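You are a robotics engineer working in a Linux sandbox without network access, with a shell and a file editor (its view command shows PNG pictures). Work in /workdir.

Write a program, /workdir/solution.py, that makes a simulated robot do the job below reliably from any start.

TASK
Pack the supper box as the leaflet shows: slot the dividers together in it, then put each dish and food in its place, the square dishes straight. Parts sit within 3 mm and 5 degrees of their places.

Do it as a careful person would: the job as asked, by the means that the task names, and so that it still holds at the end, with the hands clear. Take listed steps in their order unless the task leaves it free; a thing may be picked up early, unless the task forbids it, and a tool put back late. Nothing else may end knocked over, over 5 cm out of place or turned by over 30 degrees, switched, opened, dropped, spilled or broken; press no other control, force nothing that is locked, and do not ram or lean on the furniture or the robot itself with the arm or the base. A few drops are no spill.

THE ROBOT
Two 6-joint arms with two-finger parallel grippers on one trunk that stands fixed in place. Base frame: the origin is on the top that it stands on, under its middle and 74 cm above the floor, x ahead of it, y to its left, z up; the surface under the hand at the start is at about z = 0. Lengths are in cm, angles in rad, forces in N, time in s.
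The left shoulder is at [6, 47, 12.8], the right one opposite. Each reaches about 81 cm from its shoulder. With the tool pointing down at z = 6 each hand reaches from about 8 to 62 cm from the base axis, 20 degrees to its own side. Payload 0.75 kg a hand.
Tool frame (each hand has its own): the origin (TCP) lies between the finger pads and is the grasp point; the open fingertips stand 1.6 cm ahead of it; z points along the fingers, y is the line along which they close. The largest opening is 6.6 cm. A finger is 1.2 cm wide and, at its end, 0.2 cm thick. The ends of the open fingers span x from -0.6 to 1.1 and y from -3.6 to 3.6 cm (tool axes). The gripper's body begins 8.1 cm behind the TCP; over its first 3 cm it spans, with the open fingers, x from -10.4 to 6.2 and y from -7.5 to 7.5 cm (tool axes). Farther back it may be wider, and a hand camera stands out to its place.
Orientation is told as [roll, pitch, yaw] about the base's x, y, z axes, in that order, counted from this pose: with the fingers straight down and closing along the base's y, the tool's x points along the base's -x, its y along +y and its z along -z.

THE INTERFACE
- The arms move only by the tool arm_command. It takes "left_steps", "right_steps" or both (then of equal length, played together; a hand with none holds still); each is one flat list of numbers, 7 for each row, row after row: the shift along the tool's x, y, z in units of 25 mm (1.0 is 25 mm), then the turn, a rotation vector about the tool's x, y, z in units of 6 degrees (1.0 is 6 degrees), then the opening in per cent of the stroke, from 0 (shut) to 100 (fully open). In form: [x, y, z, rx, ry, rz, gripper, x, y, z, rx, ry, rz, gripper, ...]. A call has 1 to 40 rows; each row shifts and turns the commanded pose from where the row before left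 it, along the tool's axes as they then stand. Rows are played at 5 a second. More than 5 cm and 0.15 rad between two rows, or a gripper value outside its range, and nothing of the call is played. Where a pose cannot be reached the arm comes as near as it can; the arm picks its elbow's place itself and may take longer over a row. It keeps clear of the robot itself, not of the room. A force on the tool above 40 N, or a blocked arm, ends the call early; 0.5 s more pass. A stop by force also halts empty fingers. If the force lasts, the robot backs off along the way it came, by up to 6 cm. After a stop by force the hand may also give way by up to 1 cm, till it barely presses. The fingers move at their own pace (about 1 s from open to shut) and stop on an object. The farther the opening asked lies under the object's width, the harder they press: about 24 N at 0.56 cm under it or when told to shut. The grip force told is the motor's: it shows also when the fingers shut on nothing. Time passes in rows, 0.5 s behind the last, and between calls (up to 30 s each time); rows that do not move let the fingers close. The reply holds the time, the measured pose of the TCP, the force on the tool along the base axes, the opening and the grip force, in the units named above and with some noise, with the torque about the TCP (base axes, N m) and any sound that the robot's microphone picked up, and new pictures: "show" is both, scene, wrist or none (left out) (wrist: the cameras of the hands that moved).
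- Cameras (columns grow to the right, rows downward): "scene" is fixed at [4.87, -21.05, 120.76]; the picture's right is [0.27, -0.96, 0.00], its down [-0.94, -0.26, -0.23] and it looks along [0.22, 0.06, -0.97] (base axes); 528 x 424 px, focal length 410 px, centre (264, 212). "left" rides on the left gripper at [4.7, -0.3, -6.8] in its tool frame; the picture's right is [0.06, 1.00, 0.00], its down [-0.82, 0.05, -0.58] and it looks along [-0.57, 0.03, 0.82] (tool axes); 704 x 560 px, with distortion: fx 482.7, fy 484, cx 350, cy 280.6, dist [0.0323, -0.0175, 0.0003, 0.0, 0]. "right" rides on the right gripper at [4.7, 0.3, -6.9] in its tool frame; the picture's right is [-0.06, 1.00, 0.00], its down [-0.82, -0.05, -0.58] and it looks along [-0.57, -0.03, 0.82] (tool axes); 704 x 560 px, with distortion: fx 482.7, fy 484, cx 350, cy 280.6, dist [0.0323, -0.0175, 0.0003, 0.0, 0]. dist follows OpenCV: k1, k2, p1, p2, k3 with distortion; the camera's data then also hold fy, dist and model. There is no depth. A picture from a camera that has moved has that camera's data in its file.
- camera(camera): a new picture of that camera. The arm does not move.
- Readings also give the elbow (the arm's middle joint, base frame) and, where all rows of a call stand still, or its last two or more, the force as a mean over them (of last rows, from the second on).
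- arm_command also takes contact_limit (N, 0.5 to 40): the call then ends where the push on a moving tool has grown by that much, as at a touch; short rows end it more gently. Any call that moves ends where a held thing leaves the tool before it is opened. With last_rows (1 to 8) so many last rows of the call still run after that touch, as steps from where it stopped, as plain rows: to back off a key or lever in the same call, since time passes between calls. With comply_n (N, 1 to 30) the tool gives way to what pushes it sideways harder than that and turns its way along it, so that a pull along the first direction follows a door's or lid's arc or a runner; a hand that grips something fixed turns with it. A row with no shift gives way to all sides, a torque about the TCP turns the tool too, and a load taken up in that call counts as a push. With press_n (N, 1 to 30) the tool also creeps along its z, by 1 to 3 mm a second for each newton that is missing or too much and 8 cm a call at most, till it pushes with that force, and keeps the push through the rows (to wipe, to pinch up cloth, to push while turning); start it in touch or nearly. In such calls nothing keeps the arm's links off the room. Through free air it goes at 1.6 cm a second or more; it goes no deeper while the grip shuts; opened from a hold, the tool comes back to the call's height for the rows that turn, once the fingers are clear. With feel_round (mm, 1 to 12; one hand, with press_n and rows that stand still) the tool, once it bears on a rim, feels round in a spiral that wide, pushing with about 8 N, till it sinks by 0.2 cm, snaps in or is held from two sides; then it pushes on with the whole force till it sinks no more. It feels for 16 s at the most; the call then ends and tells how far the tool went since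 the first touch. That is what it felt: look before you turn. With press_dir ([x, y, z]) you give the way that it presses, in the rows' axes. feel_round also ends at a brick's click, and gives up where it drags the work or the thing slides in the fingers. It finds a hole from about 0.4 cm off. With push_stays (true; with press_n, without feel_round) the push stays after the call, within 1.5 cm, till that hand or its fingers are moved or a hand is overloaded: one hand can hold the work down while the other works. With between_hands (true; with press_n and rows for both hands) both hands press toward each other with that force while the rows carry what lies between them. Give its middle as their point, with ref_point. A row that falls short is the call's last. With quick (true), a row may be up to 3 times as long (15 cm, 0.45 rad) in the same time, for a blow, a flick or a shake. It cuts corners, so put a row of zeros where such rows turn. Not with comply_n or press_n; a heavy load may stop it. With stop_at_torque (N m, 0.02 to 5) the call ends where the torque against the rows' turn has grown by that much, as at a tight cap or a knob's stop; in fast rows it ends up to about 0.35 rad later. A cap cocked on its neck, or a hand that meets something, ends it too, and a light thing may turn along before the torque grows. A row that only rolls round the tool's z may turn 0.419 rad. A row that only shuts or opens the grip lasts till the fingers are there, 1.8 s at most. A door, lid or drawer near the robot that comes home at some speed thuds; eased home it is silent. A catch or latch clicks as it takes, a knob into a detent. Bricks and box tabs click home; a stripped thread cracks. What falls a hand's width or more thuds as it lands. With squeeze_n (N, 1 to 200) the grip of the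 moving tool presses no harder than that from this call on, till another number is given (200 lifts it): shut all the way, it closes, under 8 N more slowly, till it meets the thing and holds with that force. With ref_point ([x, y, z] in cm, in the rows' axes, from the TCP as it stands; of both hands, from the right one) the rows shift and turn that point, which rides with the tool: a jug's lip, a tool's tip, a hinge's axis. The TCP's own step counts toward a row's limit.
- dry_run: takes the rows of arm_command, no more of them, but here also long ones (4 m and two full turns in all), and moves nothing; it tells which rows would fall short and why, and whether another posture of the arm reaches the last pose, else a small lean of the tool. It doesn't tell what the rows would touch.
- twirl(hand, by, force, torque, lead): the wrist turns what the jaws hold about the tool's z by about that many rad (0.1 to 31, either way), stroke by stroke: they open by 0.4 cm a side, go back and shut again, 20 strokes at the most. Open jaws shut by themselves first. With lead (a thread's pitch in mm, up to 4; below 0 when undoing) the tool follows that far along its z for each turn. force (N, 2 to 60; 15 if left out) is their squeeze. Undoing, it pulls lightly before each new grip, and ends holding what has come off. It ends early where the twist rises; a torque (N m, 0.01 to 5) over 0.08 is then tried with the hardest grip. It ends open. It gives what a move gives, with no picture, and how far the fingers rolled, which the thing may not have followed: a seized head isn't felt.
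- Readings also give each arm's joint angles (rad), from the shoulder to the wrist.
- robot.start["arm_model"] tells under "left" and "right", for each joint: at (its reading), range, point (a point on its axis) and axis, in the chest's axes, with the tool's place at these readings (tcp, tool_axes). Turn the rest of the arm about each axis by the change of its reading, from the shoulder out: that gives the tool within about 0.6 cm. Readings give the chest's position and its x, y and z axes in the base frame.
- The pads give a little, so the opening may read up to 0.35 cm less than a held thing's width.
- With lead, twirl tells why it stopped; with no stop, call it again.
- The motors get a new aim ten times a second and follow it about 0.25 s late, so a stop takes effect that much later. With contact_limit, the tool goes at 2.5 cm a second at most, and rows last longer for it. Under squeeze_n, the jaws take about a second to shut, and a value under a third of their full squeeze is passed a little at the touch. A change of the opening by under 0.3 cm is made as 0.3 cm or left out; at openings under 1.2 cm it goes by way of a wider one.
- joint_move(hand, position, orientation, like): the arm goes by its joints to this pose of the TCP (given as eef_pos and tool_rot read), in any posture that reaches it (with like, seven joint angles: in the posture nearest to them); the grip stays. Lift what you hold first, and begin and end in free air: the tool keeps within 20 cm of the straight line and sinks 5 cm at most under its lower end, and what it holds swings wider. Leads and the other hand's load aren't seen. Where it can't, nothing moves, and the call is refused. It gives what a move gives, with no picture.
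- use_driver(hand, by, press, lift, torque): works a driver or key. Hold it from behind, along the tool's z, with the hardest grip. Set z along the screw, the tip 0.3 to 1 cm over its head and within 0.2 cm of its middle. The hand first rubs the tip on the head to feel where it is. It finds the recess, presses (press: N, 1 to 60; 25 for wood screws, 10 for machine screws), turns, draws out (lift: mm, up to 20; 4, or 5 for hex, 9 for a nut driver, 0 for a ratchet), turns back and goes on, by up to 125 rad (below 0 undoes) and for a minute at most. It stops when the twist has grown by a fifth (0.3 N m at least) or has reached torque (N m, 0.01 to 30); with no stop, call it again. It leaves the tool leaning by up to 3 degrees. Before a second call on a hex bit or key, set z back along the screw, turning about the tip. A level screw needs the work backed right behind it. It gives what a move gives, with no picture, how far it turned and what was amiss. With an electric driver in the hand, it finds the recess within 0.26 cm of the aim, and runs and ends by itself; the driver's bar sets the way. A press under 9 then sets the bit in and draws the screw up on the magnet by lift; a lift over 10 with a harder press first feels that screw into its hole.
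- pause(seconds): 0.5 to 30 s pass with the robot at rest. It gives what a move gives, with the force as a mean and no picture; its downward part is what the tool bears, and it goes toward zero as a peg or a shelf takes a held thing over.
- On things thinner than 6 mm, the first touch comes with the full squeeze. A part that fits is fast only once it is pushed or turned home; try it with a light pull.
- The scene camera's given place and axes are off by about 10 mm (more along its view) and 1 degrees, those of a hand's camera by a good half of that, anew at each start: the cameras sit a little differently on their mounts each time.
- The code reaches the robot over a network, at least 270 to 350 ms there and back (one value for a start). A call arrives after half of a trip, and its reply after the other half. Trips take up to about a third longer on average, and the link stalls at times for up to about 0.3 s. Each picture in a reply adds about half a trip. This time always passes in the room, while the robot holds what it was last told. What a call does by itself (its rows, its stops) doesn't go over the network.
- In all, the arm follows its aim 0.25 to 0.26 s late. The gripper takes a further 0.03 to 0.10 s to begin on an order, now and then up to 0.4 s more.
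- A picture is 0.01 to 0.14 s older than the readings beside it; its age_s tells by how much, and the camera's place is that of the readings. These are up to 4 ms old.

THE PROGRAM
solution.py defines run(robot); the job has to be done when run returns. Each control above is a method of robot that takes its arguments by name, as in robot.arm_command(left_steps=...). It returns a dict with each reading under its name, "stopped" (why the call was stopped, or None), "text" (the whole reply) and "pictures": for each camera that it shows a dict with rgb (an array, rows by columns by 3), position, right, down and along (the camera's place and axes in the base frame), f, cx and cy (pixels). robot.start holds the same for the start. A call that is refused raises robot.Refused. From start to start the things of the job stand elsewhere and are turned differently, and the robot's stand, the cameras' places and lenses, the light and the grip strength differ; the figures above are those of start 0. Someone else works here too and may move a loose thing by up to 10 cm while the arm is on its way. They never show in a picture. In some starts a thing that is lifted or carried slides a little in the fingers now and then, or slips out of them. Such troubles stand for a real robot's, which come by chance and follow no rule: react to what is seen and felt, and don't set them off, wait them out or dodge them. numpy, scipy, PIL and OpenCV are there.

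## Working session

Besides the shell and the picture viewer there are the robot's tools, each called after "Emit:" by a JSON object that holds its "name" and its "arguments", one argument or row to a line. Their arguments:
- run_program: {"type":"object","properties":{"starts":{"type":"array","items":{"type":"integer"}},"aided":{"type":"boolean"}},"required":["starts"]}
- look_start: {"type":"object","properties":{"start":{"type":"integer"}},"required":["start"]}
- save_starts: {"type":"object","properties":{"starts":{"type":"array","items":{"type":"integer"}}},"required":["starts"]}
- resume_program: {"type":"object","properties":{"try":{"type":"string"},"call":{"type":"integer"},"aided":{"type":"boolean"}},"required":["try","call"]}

Start 0 reads:
time_s: 0.0
left_eef_pos: [39.48, 46.98, 20.3]
left_tool_rot: [0.002, 0.016, -0.005]
left_ft_force: [-0.5, -0.1, 1.3]
left_wrist_torque: [-0.01, -0.01, -0.02]
left_opening: 6.6
left_grip_force: 0.1
left_joint angles: [0.002, -0.066, 0.0, 1.733, -0.002, 1.492, -0.003]
left_elbow: [9.91, 47.01, 43.11]
right_eef_pos: [26.01, -32.78, 34.54]
right_tool_rot: [-0.007, 0.009, 0.002]
right_ft_force: [-0.2, 0.6, -0.1]
right_wrist_torque: [0.0, 0.0, 0.01]
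right_opening: 6.6
right_grip_force: 0.1
right_joint angles: [0.618, -0.295, 0.0, 1.482, 0.0, 1.969, 0.616]
right_elbow: [3.51, -48.77, 43.21]
chest position: [-0.01, 0.01, 12.79]
chest axes: [[1.0, 0.0004, 0.0], [-0.0004, 1.0, 0.0], [0.0, 0.0, 1.0]]
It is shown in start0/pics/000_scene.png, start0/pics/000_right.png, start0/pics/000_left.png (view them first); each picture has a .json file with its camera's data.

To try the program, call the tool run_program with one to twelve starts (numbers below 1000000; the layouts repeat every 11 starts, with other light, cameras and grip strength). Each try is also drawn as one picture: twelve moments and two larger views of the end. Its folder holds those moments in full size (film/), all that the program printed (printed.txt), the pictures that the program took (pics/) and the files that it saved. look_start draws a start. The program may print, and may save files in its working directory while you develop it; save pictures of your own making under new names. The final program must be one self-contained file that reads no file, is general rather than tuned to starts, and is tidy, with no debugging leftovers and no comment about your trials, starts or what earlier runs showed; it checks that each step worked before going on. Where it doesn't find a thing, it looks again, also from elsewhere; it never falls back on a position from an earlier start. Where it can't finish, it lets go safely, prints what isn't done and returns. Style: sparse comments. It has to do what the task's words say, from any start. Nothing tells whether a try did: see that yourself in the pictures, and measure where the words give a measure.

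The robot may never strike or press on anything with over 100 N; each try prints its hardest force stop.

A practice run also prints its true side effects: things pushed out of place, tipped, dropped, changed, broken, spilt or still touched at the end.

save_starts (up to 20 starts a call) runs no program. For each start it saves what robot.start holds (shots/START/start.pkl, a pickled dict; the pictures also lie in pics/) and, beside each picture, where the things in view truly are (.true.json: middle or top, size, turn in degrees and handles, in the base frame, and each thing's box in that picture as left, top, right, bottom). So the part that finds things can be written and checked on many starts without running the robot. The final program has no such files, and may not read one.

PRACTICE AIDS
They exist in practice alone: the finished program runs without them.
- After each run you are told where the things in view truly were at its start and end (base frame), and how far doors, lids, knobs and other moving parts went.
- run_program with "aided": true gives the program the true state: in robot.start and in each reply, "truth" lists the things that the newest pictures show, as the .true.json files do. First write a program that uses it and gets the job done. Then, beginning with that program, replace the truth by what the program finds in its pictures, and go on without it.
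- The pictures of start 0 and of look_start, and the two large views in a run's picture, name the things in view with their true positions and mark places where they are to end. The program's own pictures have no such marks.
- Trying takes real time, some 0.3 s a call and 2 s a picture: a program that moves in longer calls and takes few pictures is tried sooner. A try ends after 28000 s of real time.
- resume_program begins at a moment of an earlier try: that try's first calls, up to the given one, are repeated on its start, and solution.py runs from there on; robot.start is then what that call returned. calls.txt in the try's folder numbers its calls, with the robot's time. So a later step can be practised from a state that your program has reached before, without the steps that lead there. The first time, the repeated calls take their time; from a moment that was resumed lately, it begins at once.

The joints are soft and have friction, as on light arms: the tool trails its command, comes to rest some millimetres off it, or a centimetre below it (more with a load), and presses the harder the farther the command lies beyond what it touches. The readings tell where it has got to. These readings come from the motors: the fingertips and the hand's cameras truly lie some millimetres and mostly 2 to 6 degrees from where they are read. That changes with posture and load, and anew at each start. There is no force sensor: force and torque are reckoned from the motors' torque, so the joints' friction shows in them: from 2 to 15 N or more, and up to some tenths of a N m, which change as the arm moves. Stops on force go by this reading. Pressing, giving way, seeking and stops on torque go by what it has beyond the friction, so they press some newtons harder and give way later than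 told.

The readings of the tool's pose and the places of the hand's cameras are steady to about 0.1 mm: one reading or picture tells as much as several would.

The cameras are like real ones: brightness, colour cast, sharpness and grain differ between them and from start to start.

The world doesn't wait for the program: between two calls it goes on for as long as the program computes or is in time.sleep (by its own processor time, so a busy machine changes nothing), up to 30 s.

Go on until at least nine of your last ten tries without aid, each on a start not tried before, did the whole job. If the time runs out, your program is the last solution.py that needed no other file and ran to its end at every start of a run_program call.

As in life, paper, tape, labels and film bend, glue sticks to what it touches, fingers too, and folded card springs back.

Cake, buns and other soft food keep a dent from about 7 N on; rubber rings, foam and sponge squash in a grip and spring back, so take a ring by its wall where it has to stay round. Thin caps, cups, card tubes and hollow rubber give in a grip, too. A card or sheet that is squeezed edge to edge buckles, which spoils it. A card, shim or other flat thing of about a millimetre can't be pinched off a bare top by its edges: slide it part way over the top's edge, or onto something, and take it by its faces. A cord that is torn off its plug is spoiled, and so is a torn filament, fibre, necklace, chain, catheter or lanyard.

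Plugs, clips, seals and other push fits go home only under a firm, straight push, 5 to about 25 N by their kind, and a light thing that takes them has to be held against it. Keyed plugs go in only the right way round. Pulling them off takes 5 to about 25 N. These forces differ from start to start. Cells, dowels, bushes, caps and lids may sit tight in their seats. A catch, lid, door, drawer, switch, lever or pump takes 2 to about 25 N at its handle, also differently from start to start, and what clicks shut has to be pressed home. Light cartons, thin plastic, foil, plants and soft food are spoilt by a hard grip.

```bash
cd /workdir; ls -laR . | head -50; cat start0/pics/*.json; nproc; python3 -c "import cv2, scipy, numpy; print(cv2.__version__, scipy.__version__, numpy.__version__)"
```

```text
.:
total 16
drwxr-xr-x  4 agent agent 4096 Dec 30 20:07 .
drwxr-xr-x 22 root  root  4096 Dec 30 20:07 ..
drwxr-xr-x  2 agent agent 4096 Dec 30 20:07 pics
drwxr-xr-x  3 agent agent 4096 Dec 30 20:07 start0

./pics:
total 8
drwxr-xr-x 2 agent agent 4096 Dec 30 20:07 .
drwxr-xr-x 4 agent agent 4096 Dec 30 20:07 ..

./start0:
total 12
drwxr-xr-x 3 agent agent 4096 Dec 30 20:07 .
drwxr-xr-x 4 agent agent 4096 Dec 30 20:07 ..
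drwxr-xr-x 2 agent agent 4096 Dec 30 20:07 pics

./start0/pics:
total 1296
drwxr-xr-x 2 agent agent   4096 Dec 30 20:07 .
drwxr-xr-x 3 agent agent   4096 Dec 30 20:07 ..
-rw-r--r-- 1 agent agent    270 Jan  1  1970 000_left.json
-rw-r--r-- 1 agent agent 426819 Jan  1  1970 000_left.png
-rw-r--r-- 1 agent agent    272 Jan  1  1970 000_right.json
-rw-r--r-- 1 agent agent 494391 Jan  1  1970 000_right.png
-rw-r--r-- 1 agent agent    196 Jan  1  1970 000_scene.json
-rw-r--r-- 1 agent agent 379332 Jan  1  1970 000_scene.png
{"position": [34.79, 46.74, 27.22], "right": [-0.0551, 0.9985, 0.0018], "down": [0.8253, 0.0446, 0.5628], "along": [0.5618, 0.0326, -0.8266], "f": 482.7, "cx": 350.0, "cy": 280.6, "fy": 484.0, "dist": [0.0323, -0.0175, 0.0003, 0.0, 0], "model": "radial", "age_s": 0.107}{"position": [21.36, -32.5, 41.46], "right": [0.0582, 0.9983, -0.0081], "down": [0.8211, -0.0433, 0.5692], "along": [0.5678, -0.0398, -0.8221], "f": 482.7, "cx": 350.0, "cy": 280.6, "fy": 484.0, "dist": [0.0323, -0.0175, 0.0003, 0.0, 0], "model": "radial", "age_s": 0.107}{"position": [4.87, -21.05, 120.76], "right": [0.2667, -0.9638, 0.0], "down": [-0.9372, -0.2593, -0.2333], "along": [0.2248, 0.0622, -0.9724], "f": 409.5, "cx": 264.0, "cy": 212.0, "age_s": 0.119}2
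4.12.0 1.16.1 2.3.5
```

View /workdir/start0/pics/000_scene.png

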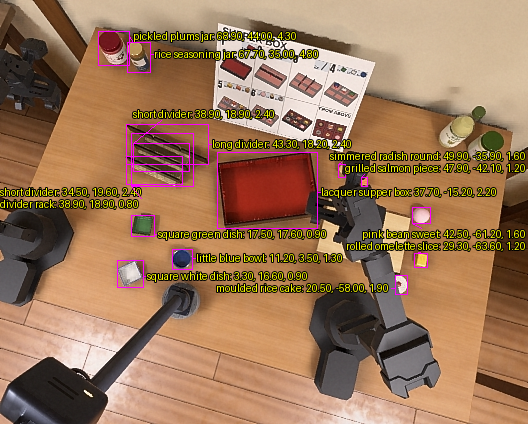

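View /workdir/start0/pics/000_right.png

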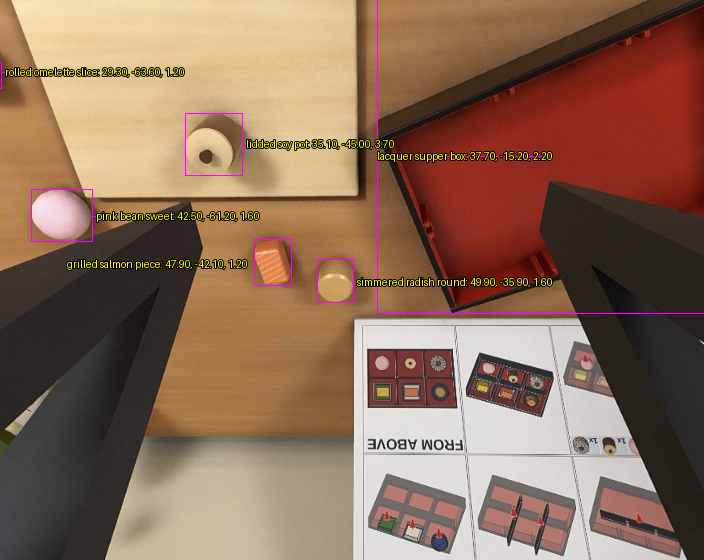

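View /workdir/start0/pics/000_left.png

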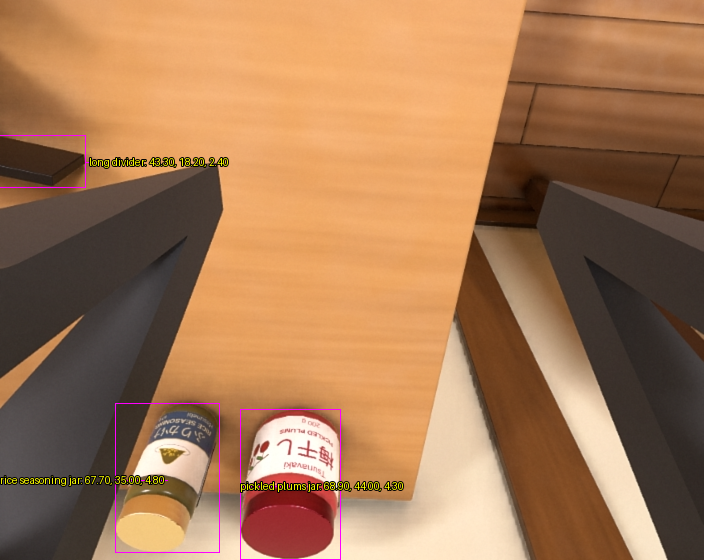

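Emit:
{"name": "save_starts", "arguments": {
  "starts": [0,1,2,3,4,5,6,7,8,9,10,11,12,13,14,15,16,17,18,19]
}}

```text
shots/0: start.pkl, pics/000_scene.true.json, pics/000_right.true.json, pics/000_left.true.json
shots/1: start.pkl, pics/000_scene.true.json, pics/000_right.true.json, pics/000_left.true.json
shots/2: start.pkl, pics/000_scene.true.json, pics/000_right.true.json, pics/000_left.true.json
shots/3: start.pkl, pics/000_scene.true.json, pics/000_right.true.json, pics/000_left.true.json
shots/4: start.pkl, pics/000_scene.true.json, pics/000_right.true.json, pics/000_left.true.json
shots/5: start.pkl, pics/000_scene.true.json, pics/000_right.true.json, pics/000_left.true.json
shots/6: start.pkl, pics/000_scene.true.json, pics/000_right.true.json, pics/000_left.true.json
shots/7: start.pkl, pics/000_scene.true.json, pics/000_right.true.json, pics/000_left.true.json
shots/8: start.pkl, pics/000_scene.true.json, pics/000_right.true.json, pics/000_left.true.json
shots/9: start.pkl, pics/000_scene.true.json, pics/000_right.true.json, pics/000_left.true.json
shots/10: start.pkl, pics/000_scene.true.json, pics/000_right.true.json, pics/000_left.true.json
shots/11: start.pkl, pics/000_scene.true.json, pics/000_right.true.json, pics/000_left.true.json
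shots/12: start.pkl, pics/000_scene.true.json, pics/000_right.true.json, pics/000_left.true.json
shots/13: start.pkl, pics/000_scene.true.json, pics/000_right.true.json, pics/000_left.true.json
shots/14: start.pkl, pics/000_scene.true.json, pics/000_right.true.json, pics/000_left.true.json
shots/15: start.pkl, pics/000_scene.true.json, pics/000_right.true.json, pics/000_left.true.json
shots/16: start.pkl, pics/000_scene.true.json, pics/000_right.true.json, pics/000_left.true.json
shots/17: start.pkl, pics/000_scene.true.json, pics/000_right.true.json, pics/000_left.true.json
shots/18: start.pkl, pics/000_scene.true.json, pics/000_right.true.json, pics/000_left.true.json
shots/19: start.pkl, pics/000_scene.true.json, pics/000_right.true.json, pics/000_left.true.json
```

Emit:
{"name": "look_start", "arguments": {
  "start": 1
}}

```text
time_s: 0.0
left_eef_pos: [36.8, 19.7, 21.7]
left_tool_rot: [0.01, 0.01, -0.004]
left_ft_force: [0.0, 0.2, 0.4]
left_wrist_torque: [0.0, 0.01, 0.03]
left_opening: 6.6
left_grip_force: 0.1
left_joint angles: [0.726, 0.188, 0.0, 1.367, -0.002, 1.602, 0.721]
left_elbow: [14.6, 39.4, 41.2]
right_eef_pos: [27.53, -8.6, 27.45]
right_tool_rot: [-0.012, 0.008, 0.007]
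right_ft_force: [-0.1, -0.2, -1.0]
right_wrist_torque: [0.02, -0.03, 0.02]
right_opening: 6.6
right_grip_force: 0.0
right_joint angles: [1.059, 0.335, 0.0, 0.958, 0.002, 1.864, 1.052]
right_elbow: [13.61, -33.51, 39.2]
chest position: [0.0, 0.01, 12.81]
chest axes: [[1.0, 0.0004, 0.0], [-0.0004, 1.0, 0.0], [0.0, 0.0, 1.0]]
pictures: runs/002_start1/pics/000_scene.png, runs/002_start1/pics/000_right.png, runs/002_start1/pics/000_left.png
```

```bash
cd /workdir; ls shots/0 shots/0/pics; cat shots/0/pics/000_scene.true.json | python3 -m json.tool | head -400; python3 -c "
import pickle
d=pickle.load(open('shots/0/start.pkl','rb'))
for k,v in d.items():
    if k=='pictures':
        for c,p in v.items(): print(c,{a:(b if a!='rgb' else b.shape) for a,b in p.items()})
    else: print(k,v)
"
```

```text
shots/0:
pics
start.pkl

shots/0/pics:
000_left.json
000_left.png
000_left.true.json
000_right.json
000_right.png
000_right.true.json
000_scene.json
000_scene.png
000_scene.true.json
{
    "time_s": 0.0,
    "things": [
        {
            "name": "lacquer supper box",
            "centre": [
                37.7,
                -15.2,
                2.2
            ],
            "size": [
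                28.2,
                19.2,
                4.4
            ],
            "yaw": -67.0,
            "tilt": 0,
            "foot_top_z": [
                0.0,
                4.4
            ],
            "box": [
                217,
                152,
                317,
                228
            ]
        },
        {
            "name": "long divider",
            "centre": [
                43.3,
                18.2,
                2.4
            ],
            "size": [
                26.8,
                0.6,
                3.6
            ],
            "yaw": -99.0,
            "tilt": 0,
            "foot_top_z": [
                0.6,
                4.2
            ],
            "box": [
                126,
                124,
                208,
                164
            ]
        },
        {
            "name": "short divider",
            "centre": [
                34.5,
                19.6,
                2.4
            ],
            "size": [
                17.8,
                0.6,
                3.6
            ],
            "yaw": -99.0,
            "tilt": 0,
            "foot_top_z": [
                0.6,
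                4.2
            ],
            "box": [
                126,
                156,
                182,
                184
            ]
        },
        {
            "name": "short divider",
            "centre": [
                38.9,
                18.9,
                2.4
            ],
            "size": [
                17.8,
                0.6,
                3.6
            ],
            "yaw": -99.0,
            "tilt": 0,
            "foot_top_z": [
                0.6,
                4.2
            ],
            "box": [
                133,
                143,
                189,
                171
            ]
        },
        {
            "name": "little blue bowl",
            "centre": [
                11.2,
                3.5,
                1.3
            ],
            "size": [
                5.4,
                5.4,
                2.5
            ],
            "yaw": -157.0,
            "tilt": 0,
            "foot_top_z": [
                0.0,
                2.5
            ],
            "box": [
                172,
                249,
                192,
                269
            ]
        },
        {
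            "name": "square white dish",
            "centre": [
                3.3,
                16.6,
                0.9
            ],
            "size": [
                5.7,
                5.7,
                1.8
            ],
            "yaw": 41.0,
            "tilt": 0,
            "foot_top_z": [
                0.0,
                1.8
            ],
            "box": [
                117,
                260,
                143,
                287
            ]
        },
        {
            "name": "square green dish",
            "centre": [
                17.5,
                17.6,
                0.9
            ],
            "size": [
                5.7,
                5.7,
                1.8
            ],
            "yaw": -172.0,
            "tilt": 0,
            "foot_top_z": [
                0.0,
                1.8
            ],
            "box": [
                131,
                215,
                154,
                236
            ]
        },
        {
            "name": "simmered radish round",
            "centre": [
                49.9,
                -35.9,
                1.6
            ],
            "size": [
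                3.5,
                3.5,
                3.1
            ],
            "yaw": -104.0,
            "tilt": 0,
            "foot_top_z": [
                0.0,
                3.1
            ],
            "box": [
                338,
                164,
                345,
                177
            ]
        },
        {
            "name": "grilled salmon piece",
            "centre": [
                47.9,
                -42.1,
                1.2
            ],
            "size": [
                4.0,
                2.6,
                2.3
            ],
            "yaw": 10.0,
            "tilt": 0,
            "foot_top_z": [
                0.0,
                2.3
            ],
            "box": [
                361,
                177,
                367,
                186
            ]
        },
        {
            "name": "rolled omelette slice",
            "centre": [
                29.3,
                -63.6,
                1.2
            ],
            "size": [
                3.8,
                2.8,
                2.4
            ],
            "yaw": 1.0,
            "tilt": 0,
            "foot_top_z": [
                0.0,
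                2.4
            ],
            "box": [
                414,
                253,
                427,
                267
            ]
        },
        {
            "name": "moulded rice cake",
            "centre": [
                20.5,
                -58.0,
                1.9
            ],
            "size": [
                5.2,
                5.2,
                3.8
            ],
            "yaw": 84.0,
            "tilt": 0,
            "foot_top_z": [
                0.0,
                3.8
            ],
            "box": [
                395,
                275,
                407,
                294
            ]
        },
        {
            "name": "lidded soy pot",
            "centre": [
                35.1,
                -45.0,
                3.7
            ],
            "size": [
                3.8,
                3.8,
                4.9
            ],
            "yaw": 158.0,
            "tilt": 0,
            "foot_top_z": [
                1.2,
                6.1
            ]
        },
        {
            "name": "pink bean sweet",
            "centre": [
                42.5,
                -61.2,
                1.6
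            ],
            "size": [
                4.8,
                4.8,
                3.1
            ],
            "yaw": -164.0,
            "tilt": 0,
            "foot_top_z": [
                0.0,
                3.1
            ],
            "box": [
                412,
                207,
                430,
                223
            ]
        },
        {
            "name": "pickled plums jar",
            "centre": [
                68.9,
                44.0,
                4.3
            ],
            "size": [
                7.0,
                7.0,
                8.5
            ],
            "yaw": -78.0,
            "tilt": 0,
            "foot_top_z": [
                0.0,
                8.5
            ],
            "box": [
                98,
                31,
                129,
                65
            ]
        },
        {
            "name": "divider rack",
            "centre": [
                38.9,
                18.9,
                0.8
            ],
            "size": [
                15.0,
                12.2,
                1.6
            ],
            "yaw": -99.0,
            "tilt": 0,
            "foot_top_z": [
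                0.0,
                1.6
            ],
            "box": [
                131,
                133,
                193,
                186
            ]
        },
        {
            "name": "rice seasoning jar",
            "centre": [
                67.7,
                35.0,
                4.8
            ],
            "size": [
                4.8,
                4.8,
                9.5
            ],
            "yaw": -96.0,
            "tilt": 0,
            "foot_top_z": [
                0.0,
                9.5
            ],
            "box": [
                127,
                42,
                150,
                72
            ]
        }
    ]
}
stopped None
text time_s: 0.0
left_eef_pos: [39.48, 46.98, 20.3]
left_tool_rot: [0.002, 0.016, -0.005]
left_ft_force: [-0.5, -0.1, 1.3]
left_wrist_torque: [-0.01, -0.01, -0.02]
left_opening: 6.6
left_grip_force: 0.1
left_joint angles: [0.002, -0.066, 0.0, 1.733, -0.002, 1.492, -0.003]
left_elbow: [9.91, 47.01, 43.11]
right_eef_pos: [26.01, -32.78, 34.54]
right_tool_rot: [-0.007, 0.009, 0.002]
right_ft_force: [-0.2, 0.6, -0.1]
right_wrist_torque: [0.0, 0.0, 0.01]
right_opening: 6.6
right_grip_force: 0.1
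right_joint angles: [0.618, -0.295, 0.0, 1.482, 0.0, 1.969, 0.616]
right_elbow: [3.51, -48.77, 43.21]
chest position: [-0.01, 0.01, 12.79]
chest axes: [[1.0, 0.0004, 0.0], [-0.0004, 1.0, 0.0], [0.0, 0.0, 1.0]]
time_s 0.0
left_eef_pos [39.48, 46.98, 20.3]
left_tool_rot [0.002, 0.016, -0.005]
left_ft_force [-0.5, -0.1, 1.3]
left_wrist_torque [-0.01, -0.01, -0.02]
left_opening 6.6
left_grip_force 0.1
left_joint angles [0.002, -0.066, 0.0, 1.733, -0.002, 1.492, -0.003]
left_elbow [9.91, 47.01, 43.11]
right_eef_pos [26.01, -32.78, 34.54]
right_tool_rot [-0.007, 0.009, 0.002]
right_ft_force [-0.2, 0.6, -0.1]
right_wrist_torque [0.0, 0.0, 0.01]
right_opening 6.6
right_grip_force 0.1
right_joint angles [0.618, -0.295, 0.0, 1.482, 0.0, 1.969, 0.616]
right_elbow [3.51, -48.77, 43.21]
chest position [-0.01, 0.01, 12.79]
chest axes [[1.0, 0.0004, 0.0], [-0.0004, 1.0, 0.0], [0.0, 0.0, 1.0]]
scene {'position': array([  4.87, -21.05, 120.76]), 'right': array([ 0.2667, -0.9638,  0.    ]), 'down': array([-0.9372, -0.2593, -0.2333]), 'along': array([ 0.2248,  0.0622, -0.9724]), 'f': 409.5, 'cx': 264.0, 'cy': 212.0, 'age_s': 0.119, 'rgb': (424, 528, 3)}
right {'position': array([ 21.36, -32.5 ,  41.46]), 'right': array([ 0.0582,  0.9983, -0.0081]), 'down': array([ 0.8211, -0.0433,  0.5692]), 'along': array([ 0.5678, -0.0398, -0.8221]), 'f': 482.7, 'cx': 350.0, 'cy': 280.6, 'fy': 484.0, 'dist': array([ 0.0323, -0.0175,  0.0003,  0.    ,  0.    ]), 'model': 'radial', 'age_s': 0.107, 'rgb': (560, 704, 3)}
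left {'position': array([34.79, 46.74, 27.22]), 'right': array([-0.0551,  0.9985,  0.0018]), 'down': array([0.8253, 0.0446, 0.5628]), 'along': array([ 0.5618,  0.0326, -0.8266]), 'f': 482.7, 'cx': 350.0, 'cy': 280.6, 'fy': 484.0, 'dist': array([ 0.0323, -0.0175,  0.0003,  0.    ,  0.    ]), 'model': 'radial', 'age_s': 0.107, 'rgb': (560, 704, 3)}
arm_model {'left': {'at': [0.00209, -0.06597, 0.0, 1.73224, -0.00192, 1.49173, -0.00384], 'range': [[-3.05433, 3.05433], [-1.81514, 1.22173], [0.0, 0.0], [0.03491, 3.10669], [-3.05433, 3.05433], [-1.8326, 2.19911], [-3.05433, 3.05433]], 'point': [[6.0, 47.0, -4.8], [6.0, 47.0, 0.0], [6.0, 47.0, 0.0], [9.97, 46.99, 30.33], [29.87, 46.95, 28.42], [39.83, 46.93, 27.47], [39.66, 46.95, 16.99]], 'axis': [[0.0, 0.0, -1.0], [0.002, 1.0, 0.0], [0.0, 0.0, 0.0], [0.002, 1.0, 0.0], [-0.9954, 0.002, 0.0954], [0.0022, 1.0, 0.0018], [0.0165, -0.0019, 0.9999]], 'slides': [False, False, False, False, False, False, False], 'tcp': [39.51, 46.97, 7.5], 'tool_axes': [[-0.9999, 0.0052, 0.0157], [0.0052, 1.0, 0.0018], [-0.0157, 0.0019, -0.9999]]}, 'right': {'at': [0.61715, -0.29548, 0.0, 1.48091, -0.00052, 1.96786, 0.61523], 'range': [[-3.05433, 3.05433], [-1.81514, 1.22173], [0.0, 0.0], [0.03491, 3.10669], [-3.05433, 3.05433], [-1.8326, 2.19911], [-3.05433, 3.05433]], 'point': [[6.0, -47.0, -4.8], [6.0, -47.0, 0.0], [6.0, -47.0, 0.0], [3.52, -48.76, 30.44], [18.64, -38.03, 37.95], [26.19, -32.67, 41.71], [26.1, -32.75, 31.24]], 'axis': [[0.0, 0.0, 1.0], [-0.5787, 0.8155, 0.0], [0.0, 0.0, 0.0], [-0.5787, 0.8155, 0.0], [0.7557, 0.5363, 0.3759], [-0.5785, 0.8156, -0.0005], [-0.0093, -0.0072, -0.9999]], 'slides': [False, False, False, False, False, False, False], 'tcp': [26.02, -32.81, 21.74], 'tool_axes': [[-1.0, -0.0009, 0.0085], [-0.0009, 1.0, -0.0072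], [-0.0085, -0.0072, -0.9999]]}}
```

```bash
cd /workdir; mkdir -p w; python3 -c "
import cv2, numpy as np
ims=[cv2.imread(f'shots/{i}/pics/000_scene.png') for i in range(12)]
for i,im in enumerate(ims): cv2.putText(im,str(i),(5,25),0,1,(0,255,0),2)
cv2.imwrite('w/scenesA.png',np.vstack([np.hstack(ims[0:3]),np.hstack(ims[3:6])]))
cv2.imwrite('w/scenesB.png',np.vstack([np.hstack(ims[6:9]),np.hstack(ims[9:12])]))
"
```

```text
(no output)
```

View /workdir/w/scenesA.png

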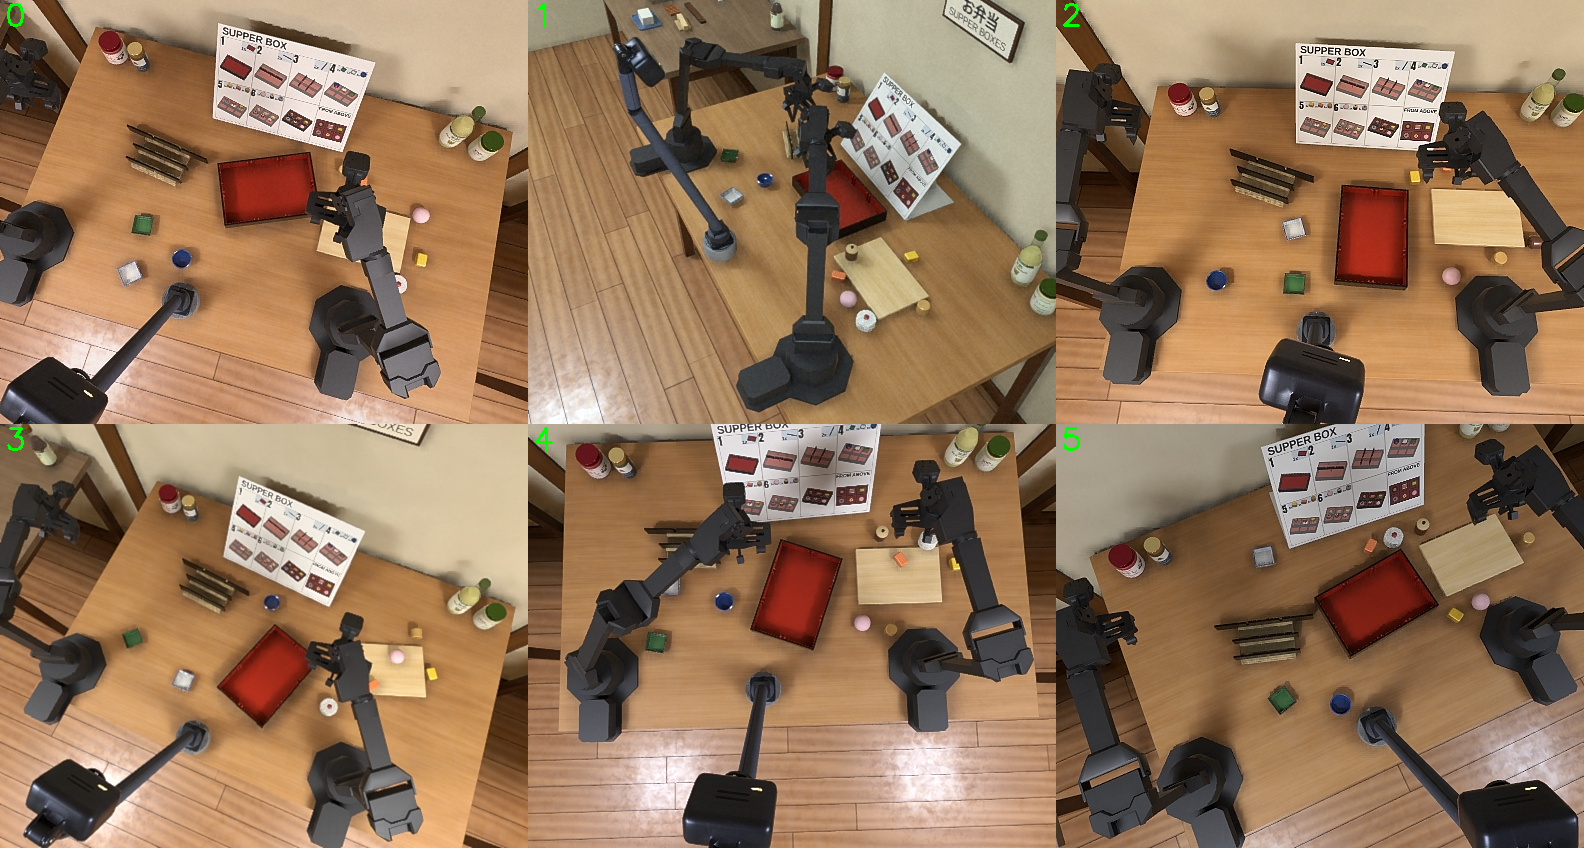

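View /workdir/w/scenesB.png

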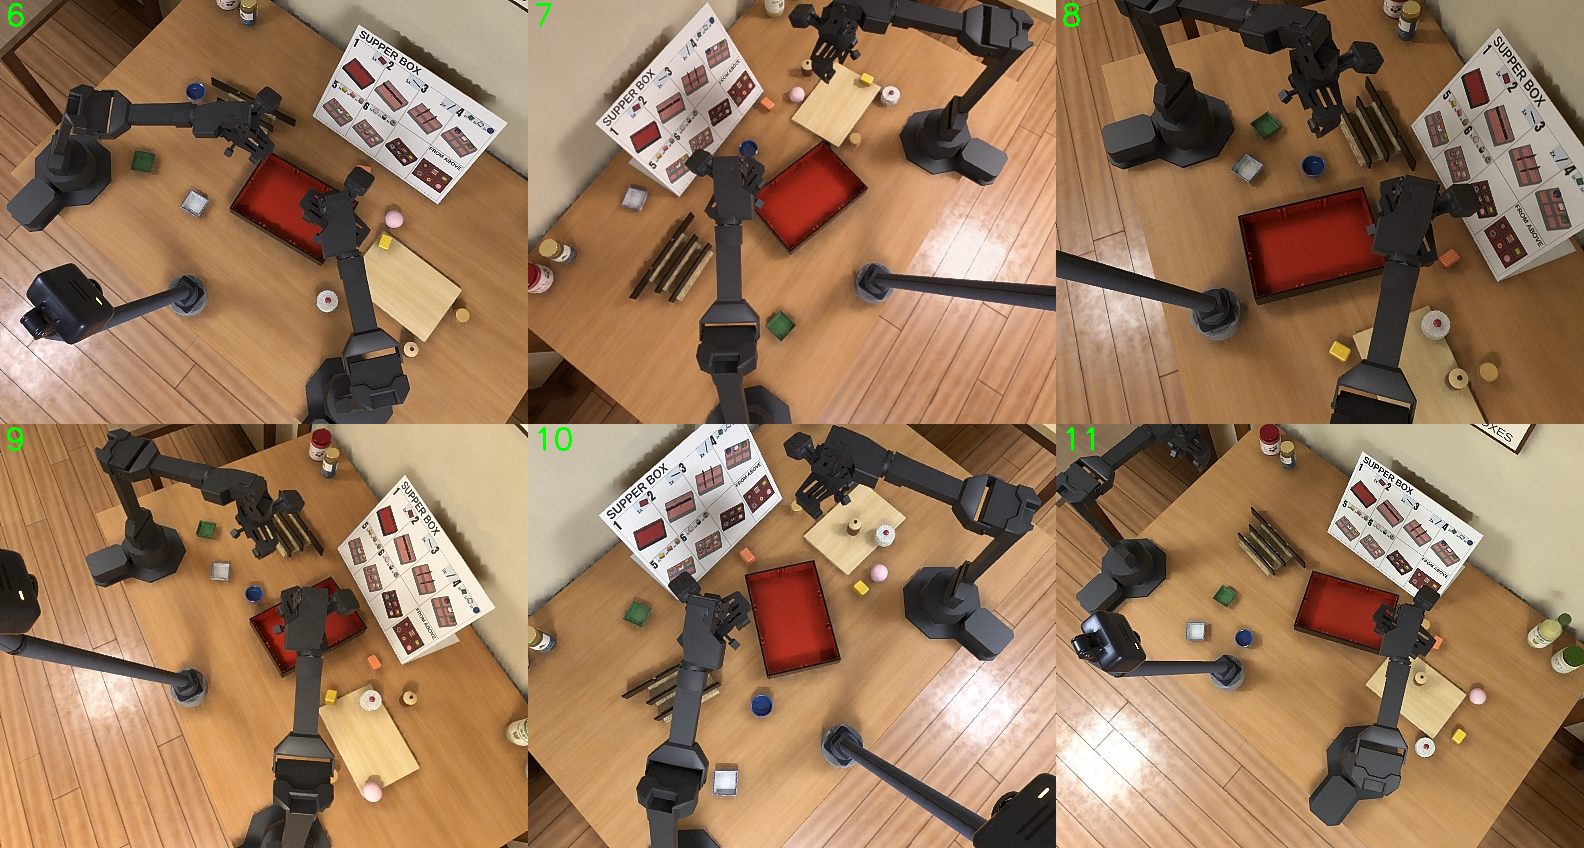

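```bash
cd /workdir; python3 -c "
import json,pickle
for i in range(20):
    d=json.load(open(f'shots/{i}/pics/000_scene.true.json'))
    s=pickle.load(open(f'shots/{i}/start.pkl','rb'))
    print('==',i, s['left_eef_pos'],s['right_eef_pos'],s['scene'] if 'scene' in s else s['pictures']['scene']['position'],s['pictures']['scene']['f'],s['pictures']['left']['f'],s['chest position'], s['arm_model']['left']['point'][1])
    if i<13:
      for t in sorted(d['things'],key=lambda t:t['name']):
        print('   ',t['name'],t['centre'],t['size'],t['yaw'],t['foot_top_z'][0], [k for k in t if k not in ('name','centre','size','yaw','tilt','foot_top_z','box')])
" | cut -c1-150 | head -150
```

```text
== 0 [39.48, 46.98, 20.3] [26.01, -32.78, 34.54] [  4.87 -21.05 120.76] 409.5 482.7 [-0.01, 0.01, 12.79] [6.0, 47.0, 0.0]
    divider rack [38.9, 18.9, 0.8] [15.0, 12.2, 1.6] -99.0 0.0 []
    grilled salmon piece [47.9, -42.1, 1.2] [4.0, 2.6, 2.3] 10.0 0.0 []
    lacquer supper box [37.7, -15.2, 2.2] [28.2, 19.2, 4.4] -67.0 0.0 []
    lidded soy pot [35.1, -45.0, 3.7] [3.8, 3.8, 4.9] 158.0 1.2 []
    little blue bowl [11.2, 3.5, 1.3] [5.4, 5.4, 2.5] -157.0 0.0 []
    long divider [43.3, 18.2, 2.4] [26.8, 0.6, 3.6] -99.0 0.6 []
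    moulded rice cake [20.5, -58.0, 1.9] [5.2, 5.2, 3.8] 84.0 0.0 []
    pickled plums jar [68.9, 44.0, 4.3] [7.0, 7.0, 8.5] -78.0 0.0 []
    pink bean sweet [42.5, -61.2, 1.6] [4.8, 4.8, 3.1] -164.0 0.0 []
    rice seasoning jar [67.7, 35.0, 4.8] [4.8, 4.8, 9.5] -96.0 0.0 []
    rolled omelette slice [29.3, -63.6, 1.2] [3.8, 2.8, 2.4] 1.0 0.0 []
    short divider [34.5, 19.6, 2.4] [17.8, 0.6, 3.6] -99.0 0.6 []
    short divider [38.9, 18.9, 2.4] [17.8, 0.6, 3.6] -99.0 0.6 []
    simmered radish round [49.9, -35.9, 1.6] [3.5, 3.5, 3.1] -104.0 0.0 []
    square green dish [17.5, 17.6, 0.9] [5.7, 5.7, 1.8] -172.0 0.0 []
    square white dish [3.3, 16.6, 0.9] [5.7, 5.7, 1.8] 41.0 0.0 []
== 1 [36.8, 19.7, 21.7] [27.53, -8.6, 27.45] [ -33.71 -111.39  135.72] 582.5 482.7 [0.0, 0.01, 12.81] [6.0, 47.0, 0.0]
    divider rack [45.3, 33.3, 0.8] [15.0, 12.2, 1.6] -110.0 0.0 []
    food board [37.4, -31.0, 0.6] [25.0, 17.0, 1.2] -90.0 0.0 []
    grilled salmon piece [26.3, -26.1, 1.2] [4.0, 2.6, 2.3] 135.0 0.0 []
    lacquer supper box [41.9, 1.3, 2.2] [28.2, 19.2, 4.4] 91.0 0.0 []
    leaflet [67.0, 5.3, 13.3] [42.0, 19.3, 26.5] -91.0 0.0 []
    lidded soy pot [33.3, -21.4, 3.7] [3.8, 3.8, 4.9] 54.0 1.2 []
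    little blue bowl [24.4, 20.2, 1.3] [5.4, 5.4, 2.5] 7.0 0.0 []
    long divider [49.5, 31.8, 2.4] [26.8, 0.6, 3.6] -110.0 0.6 []
    moulded rice cake [25.2, -42.6, 1.9] [5.2, 5.2, 3.8] -141.0 0.0 []
    pink bean sweet [24.8, -34.1, 1.6] [4.8, 4.8, 3.1] 8.0 0.0 []
    rolled omelette slice [49.4, -29.5, 1.2] [3.8, 2.8, 2.4] -7.0 0.0 []
    short divider [41.0, 34.9, 2.4] [17.8, 0.6, 3.6] -110.0 0.6 []
    short divider [45.3, 33.3, 2.4] [17.8, 0.6, 3.6] -110.0 0.6 []
    simmered radish round [41.7, -46.1, 1.6] [3.5, 3.5, 3.1] 33.0 0.0 []
    square green dish [19.0, 37.7, 0.9] [5.7, 5.7, 1.8] -124.0 0.0 []
    square white dish [11.6, 18.5, 0.9] [5.7, 5.7, 1.8] 17.0 0.0 []
== 2 [39.59, 46.97, 29.45] [31.34, -27.74, 29.98] [-11.67  -1.98 115.77] 430.3 482.7 [0.0, -0.0, 12.81] [6.0, 47.0, 0.0]
    food board [33.2, -44.8, 0.6] [25.0, 17.0, 1.2] -91.0 0.0 []
    grilled salmon piece [49.4, -37.3, 1.2] [4.0, 2.6, 2.3] 175.0 0.0 []
    lacquer supper box [26.3, -14.7, 2.2] [28.2, 19.2, 4.4] 177.0 0.0 []
    lidded soy pot [25.8, -60.6, 1.9] [3.8, 3.8, 4.9] 0.0 -0.8 []
    little blue bowl [12.6, 27.1, 1.3] [5.4, 5.4, 2.5] -144.0 0.0 []
    long divider [47.5, 14.8, 2.4] [26.8, 0.6, 3.6] -109.0 0.6 []
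    moulded rice cake [44.9, -55.5, 1.9] [5.2, 5.2, 3.8] -159.0 0.0 []
    pickled plums jar [68.9, 44.0, 4.3] [7.0, 7.0, 8.5] -78.0 0.0 []
    pink bean sweet [15.8, -36.0, 1.6] [4.8, 4.8, 3.1] -152.0 0.0 []
    rice seasoning jar [67.7, 35.0, 4.8] [4.8, 4.8, 9.5] -96.0 0.0 []
    rolled omelette slice [45.2, -27.6, 1.2] [3.8, 2.8, 2.4] -174.0 0.0 []
    short divider [39.0, 17.7, 2.4] [17.8, 0.6, 3.6] -109.0 0.6 []
    short divider [43.3, 16.3, 2.4] [17.8, 0.6, 3.6] -109.0 0.6 []
    simmered radish round [20.9, -49.3, 1.6] [3.5, 3.5, 3.1] -160.0 0.0 []
    square green dish [12.4, 6.3, 0.9] [5.7, 5.7, 1.8] 88.0 0.0 []
    square white dish [28.1, 7.2, 0.9] [5.7, 5.7, 1.8] 108.0 0.0 []
== 3 [40.05, 59.42, 20.1] [28.74, -30.39, 29.73] [  2.26 -21.97 125.01] 384.7 482.7 [-0.0, -0.0, 12.81] [6.0, 47.0, 0.0]
    food board [43.5, -49.1, 0.6] [25.0, 17.0, 1.2] -71.0 0.0 []
    grilled salmon piece [36.2, -46.2, 2.4] [4.0, 2.6, 2.3] -37.0 1.2 []
    lacquer supper box [26.9, -14.2, 2.2] [28.2, 19.2, 4.4] 161.0 0.0 []
    lidded soy pot [52.6, -33.9, 1.9] [3.8, 3.8, 4.9] -73.0 -0.4 []
    little blue bowl [50.7, -5.7, 1.3] [5.4, 5.4, 2.5] -124.0 0.0 []
    long divider [52.1, 16.0, 2.4] [26.8, 0.6, 3.6] -96.0 0.6 []
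    moulded rice cake [24.6, -35.6, 1.9] [5.2, 5.2, 3.8] 7.0 0.0 []
    pickled plums jar [73.9, 44.0, 4.3] [7.0, 7.0, 8.5] -78.0 0.0 []
    pink bean sweet [48.5, -50.8, 2.8] [4.8, 4.8, 3.1] 169.0 1.2 []
    rice seasoning jar [72.7, 35.0, 4.8] [4.8, 4.8, 9.5] -96.0 0.0 []
    rolled omelette slice [47.4, -63.1, 1.2] [3.8, 2.8, 2.4] 33.0 0.0 []
    short divider [43.2, 17.0, 2.4] [17.8, 0.6, 3.6] -96.0 0.6 []
    short divider [47.6, 16.5, 2.4] [17.8, 0.6, 3.6] -96.0 0.6 []
    simmered radish round [58.8, -54.8, 1.7] [3.5, 3.5, 3.1] -72.0 -0.3 []
    square green dish [21.4, 32.7, 0.9] [5.7, 5.7, 1.8] -134.0 0.0 []
    square white dish [14.9, 10.7, 0.9] [5.7, 5.7, 1.8] 180.0 0.0 []
== 4 [35.09, 3.35, 21.53] [37.03, -38.13, 24.55] [  4.34  -8.35 115.87] 392.3 482.7 [-0.01, -0.0, 12.8] [6.0, 47.0, 0.0]
    divider rack [42.7, 20.8, 0.8] [15.0, 12.2, 1.6] -92.0 0.0 []
    food board [32.4, -41.0, 0.6] [25.0, 17.0, 1.2] -90.0 0.0 []
    grilled salmon piece [36.8, -41.4, 2.4] [4.0, 2.6, 2.3] -146.0 1.2 []
    lacquer supper box [27.0, -10.3, 2.2] [28.2, 19.2, 4.4] 160.0 0.0 []
    leaflet [60.7, -11.7, 13.3] [42.0, 19.3, 26.5] -86.0 0.0 []
    lidded soy pot [44.9, -36.1, 2.5] [3.8, 3.8, 4.9] 77.0 0.0 []
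    little blue bowl [25.8, 11.0, 1.3] [5.4, 5.4, 2.5] 110.0 0.0 []
    long divider [47.2, 20.6, 2.4] [26.8, 0.6, 3.6] -92.0 0.6 []
    moulded rice cake [42.7, -50.0, 2.6] [5.2, 5.2, 3.8] -168.0 -0.2 []
    pink bean sweet [18.4, -29.4, 1.6] [4.8, 4.8, 3.1] 50.0 0.0 []
    rolled omelette slice [35.3, -58.1, 1.2] [3.8, 2.8, 2.4] -173.0 0.0 []
    short divider [38.2, 21.0, 2.4] [17.8, 0.6, 3.6] -92.0 0.6 []
    short divider [42.7, 20.8, 2.4] [17.8, 0.6, 3.6] -92.0 0.6 []
    simmered radish round [16.0, -37.5, 1.6] [3.5, 3.5, 3.1] -15.0 0.0 []
    square green dish [14.3, 31.2, 0.9] [5.7, 5.7, 1.8] 169.0 0.0 []
    square white dish [31.2, 27.2, 0.9] [5.7, 5.7, 1.8] 177.0 0.0 []
== 5 [39.57, 46.94, 23.95] [33.65, -42.15, 24.53] [  3.52  12.9  115.73] 427.3 482.7 [0.02, 0.01, 12.8] [6.0, 47.0, 0.0]
    food board [32.4, -46.0, 0.6] [25.0, 17.0, 1.2] -90.0 0.0 []
    grilled salmon piece [46.3, -20.6, 1.2] [4.0, 2.6, 2.3] -51.0 0.0 []
    lacquer supper box [30.0, -14.3, 2.2] [28.2, 19.2, 4.4] -84.0 0.0 []
    lidded soy pot [45.3, -36.4, 2.5] [3.8, 3.8, 4.9] 134.0 0.0 []
    little blue bowl [8.8, 6.1, 1.3] [5.4, 5.4, 2.5] -67.0 0.0 []
    long divider [37.5, 15.8, 2.4] [26.8, 0.6, 3.6] -107.0 0.6 []
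    moulded rice cake [45.9, -27.7, 1.9] [5.2, 5.2, 3.8] 77.0 0.0 []
    pickled plums jar [68.9, 44.0, 4.3] [7.0, 7.0, 8.5] -78.0 0.0 []
    pink bean sweet [18.7, -41.4, 1.6] [4.8, 4.8, 3.1] -163.0 0.0 []
    rice seasoning jar [67.7, 35.0, 4.8] [4.8, 4.8, 9.5] -96.0 0.0 []
    rolled omelette slice [18.2, -33.1, 1.2] [3.8, 2.8, 2.4] 30.0 0.0 []
    short divider [28.9, 18.4, 2.4] [17.8, 0.6, 3.6] -107.0 0.6 []
    short divider [33.2, 17.1, 2.4] [17.8, 0.6, 3.6] -107.0 0.6 []
    simmered radish round [29.7, -62.3, 1.6] [3.5, 3.5, 3.1] -46.0 0.0 []
    square green dish [16.2, 19.7, 0.9] [5.7, 5.7, 1.8] 14.0 0.0 []
    square white dish [55.8, 8.6, 0.9] [5.7, 5.7, 1.8] 78.0 0.0 []
== 6 [33.86, 9.52, 21.58] [29.66, -19.08, 26.57] [ -2.79 -26.28 147.01] 561.1 482.7 [0.0, 0.01, 12.79] [6.0, 47.0, 0.0]
    divider rack [47.7, 20.6, 0.8] [15.0, 12.2, 1.6] -80.0 0.0 []
    food board [37.4, -41.0, 0.6] [25.0, 17.0, 1.2] -90.0 0.0 []
    grilled salmon piece [55.6, -14.4, 1.2] [4.0, 2.6, 2.3] -62.0 0.0 []
    lacquer supper box [35.4, -6.4, 2.2] [28.2, 19.2, 4.4] -82.0 0.0 []
    leaflet [70.2, -14.3, 13.3] [42.0, 19.3, 26.5] -89.0 0.0 []
    lidded soy pot [24.8, -51.3, 2.5] [3.8, 3.8, 4.9] 36.0 0.0 []
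    little blue bowl [44.4, 36.0, 1.3] [5.4, 5.4, 2.5] 21.0 0.0 []
    long divider [52.1, 21.4, 2.4] [26.8, 0.6, 3.6] -80.0 0.6 []
    moulded rice cake [21.5, -28.3, 1.9] [5.2, 5.2, 3.8] 13.0 0.0 []
    pink bean sweet [50.0, -28.9, 1.6] [4.8, 4.8, 3.1] 44.0 0.0 []
    rolled omelette slice [42.9, -30.6, 2.4] [3.8, 2.8, 2.4] 16.0 1.2 []
    short divider [43.3, 19.8, 2.4] [17.8, 0.6, 3.6] -80.0 0.6 []
    short divider [47.7, 20.6, 2.4] [17.8, 0.6, 3.6] -80.0 0.6 []
    simmered radish round [40.1, -56.7, 1.6] [3.5, 3.5, 3.1] 143.0 0.0 []
    square green dish [19.6, 33.4, 0.9] [5.7, 5.7, 1.8] 29.0 0.0 []
    square white dish [19.6, 14.8, 0.9] [5.7, 5.7, 1.8] -82.0 0.0 []
== 7 [34.82, 5.47, 21.57] [36.82, -33.68, 25.28] [  8.71  23.32 106.89] 388.5 482.7 [0.02, 0.0, 12.8] [6.0, 47.0, 0.0]
    divider rack [45.8, 25.0, 0.8] [15.0, 12.2, 1.6] -87.0 0.0 []
    food board [37.4, -41.0, 0.6] [25.0, 17.0, 1.2] -90.0 0.0 []
    grilled salmon piece [54.5, -28.5, 1.2] [4.0, 2.6, 2.3] 172.0 0.0 []
    lacquer supper box [27.9, -10.2, 2.2] [28.2, 19.2, 4.4] 74.0 0.0 []
    leaflet [68.1, -11.1, 13.3] [42.0, 19.3, 26.5] -89.0 0.0 []
    lidded soy pot [51.4, -45.7, 2.5] [3.8, 3.8, 4.9] -42.0 0.0 []
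    little blue bowl [50.1, -12.8, 1.3] [5.4, 5.4, 2.5] -24.0 0.0 []
    long divider [50.3, 25.3, 2.4] [26.8, 0.6, 3.6] -87.0 0.6 []
    moulded rice cake [25.0, -51.9, 1.9] [5.2, 5.2, 3.8] 127.0 0.0 []
    pink bean sweet [49.1, -36.5, 1.6] [4.8, 4.8, 3.1] 12.0 0.0 []
    rolled omelette slice [33.8, -52.1, 2.4] [3.8, 2.8, 2.4] 4.0 1.2 []
    short divider [41.3, 24.8, 2.4] [17.8, 0.6, 3.6] -87.0 0.6 []
    short divider [45.8, 25.0, 2.4] [17.8, 0.6, 3.6] -87.0 0.6 []
    simmered radish round [26.1, -32.9, 1.6] [3.5, 3.5, 3.1] -70.0 0.0 []
    square green dish [14.1, 22.5, 0.9] [5.7, 5.7, 1.8] 81.0 0.0 []
    square white dish [67.9, 17.5, 0.9] [5.7, 5.7, 1.8] 19.0 0.0 []
== 8 [29.24, 19.9, 28.4] [34.86, -5.41, 21.52] [ 11.33 -30.75 104.86] 510.6 482.7 [-0.0, 0.0, 12.78] [6.0, 47.0, 0.0]
    divider rack [46.7, 29.5, 0.8] [15.0, 12.2, 1.6] -89.0 0.0 []
    food board [32.4, -26.0, 0.6] [25.0, 17.0, 1.2] -90.0 0.0 []
    grilled salmon piece [49.0, -6.1, 1.2] [4.0, 2.6, 2.3] -166.0 0.0 []
    lacquer supper box [23.1, 7.2, 2.2] [28.2, 19.2, 4.4] -7.0 0.0 []
    leaflet [66.0, 7.0, 13.3] [42.0, 19.3, 26.5] -90.0 0.0 []
    lidded soy pot [38.7, -28.6, 3.7] [3.8, 3.8, 4.9] 100.0 1.2 []
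    little blue bowl [30.1, 25.1, 1.3] [5.4, 5.4, 2.5] 2.0 0.0 []
    long divider [51.1, 29.6, 2.4] [26.8, 0.6, 3.6] -89.0 0.6 []
    moulded rice cake [39.8, -17.9, 3.1] [5.2, 5.2, 3.8] 25.0 1.2 []
    rolled omelette slice [20.4, -15.7, 1.2] [3.8, 2.8, 2.4] -51.0 0.0 []
    short divider [42.2, 29.5, 2.4] [17.8, 0.6, 3.6] -89.0 0.6 []
    short divider [46.7, 29.5, 2.4] [17.8, 0.6, 3.6] -89.0 0.6 []
    simmered radish round [45.3, -29.5, 1.6] [3.5, 3.5, 3.1] 108.0 0.0 []
```

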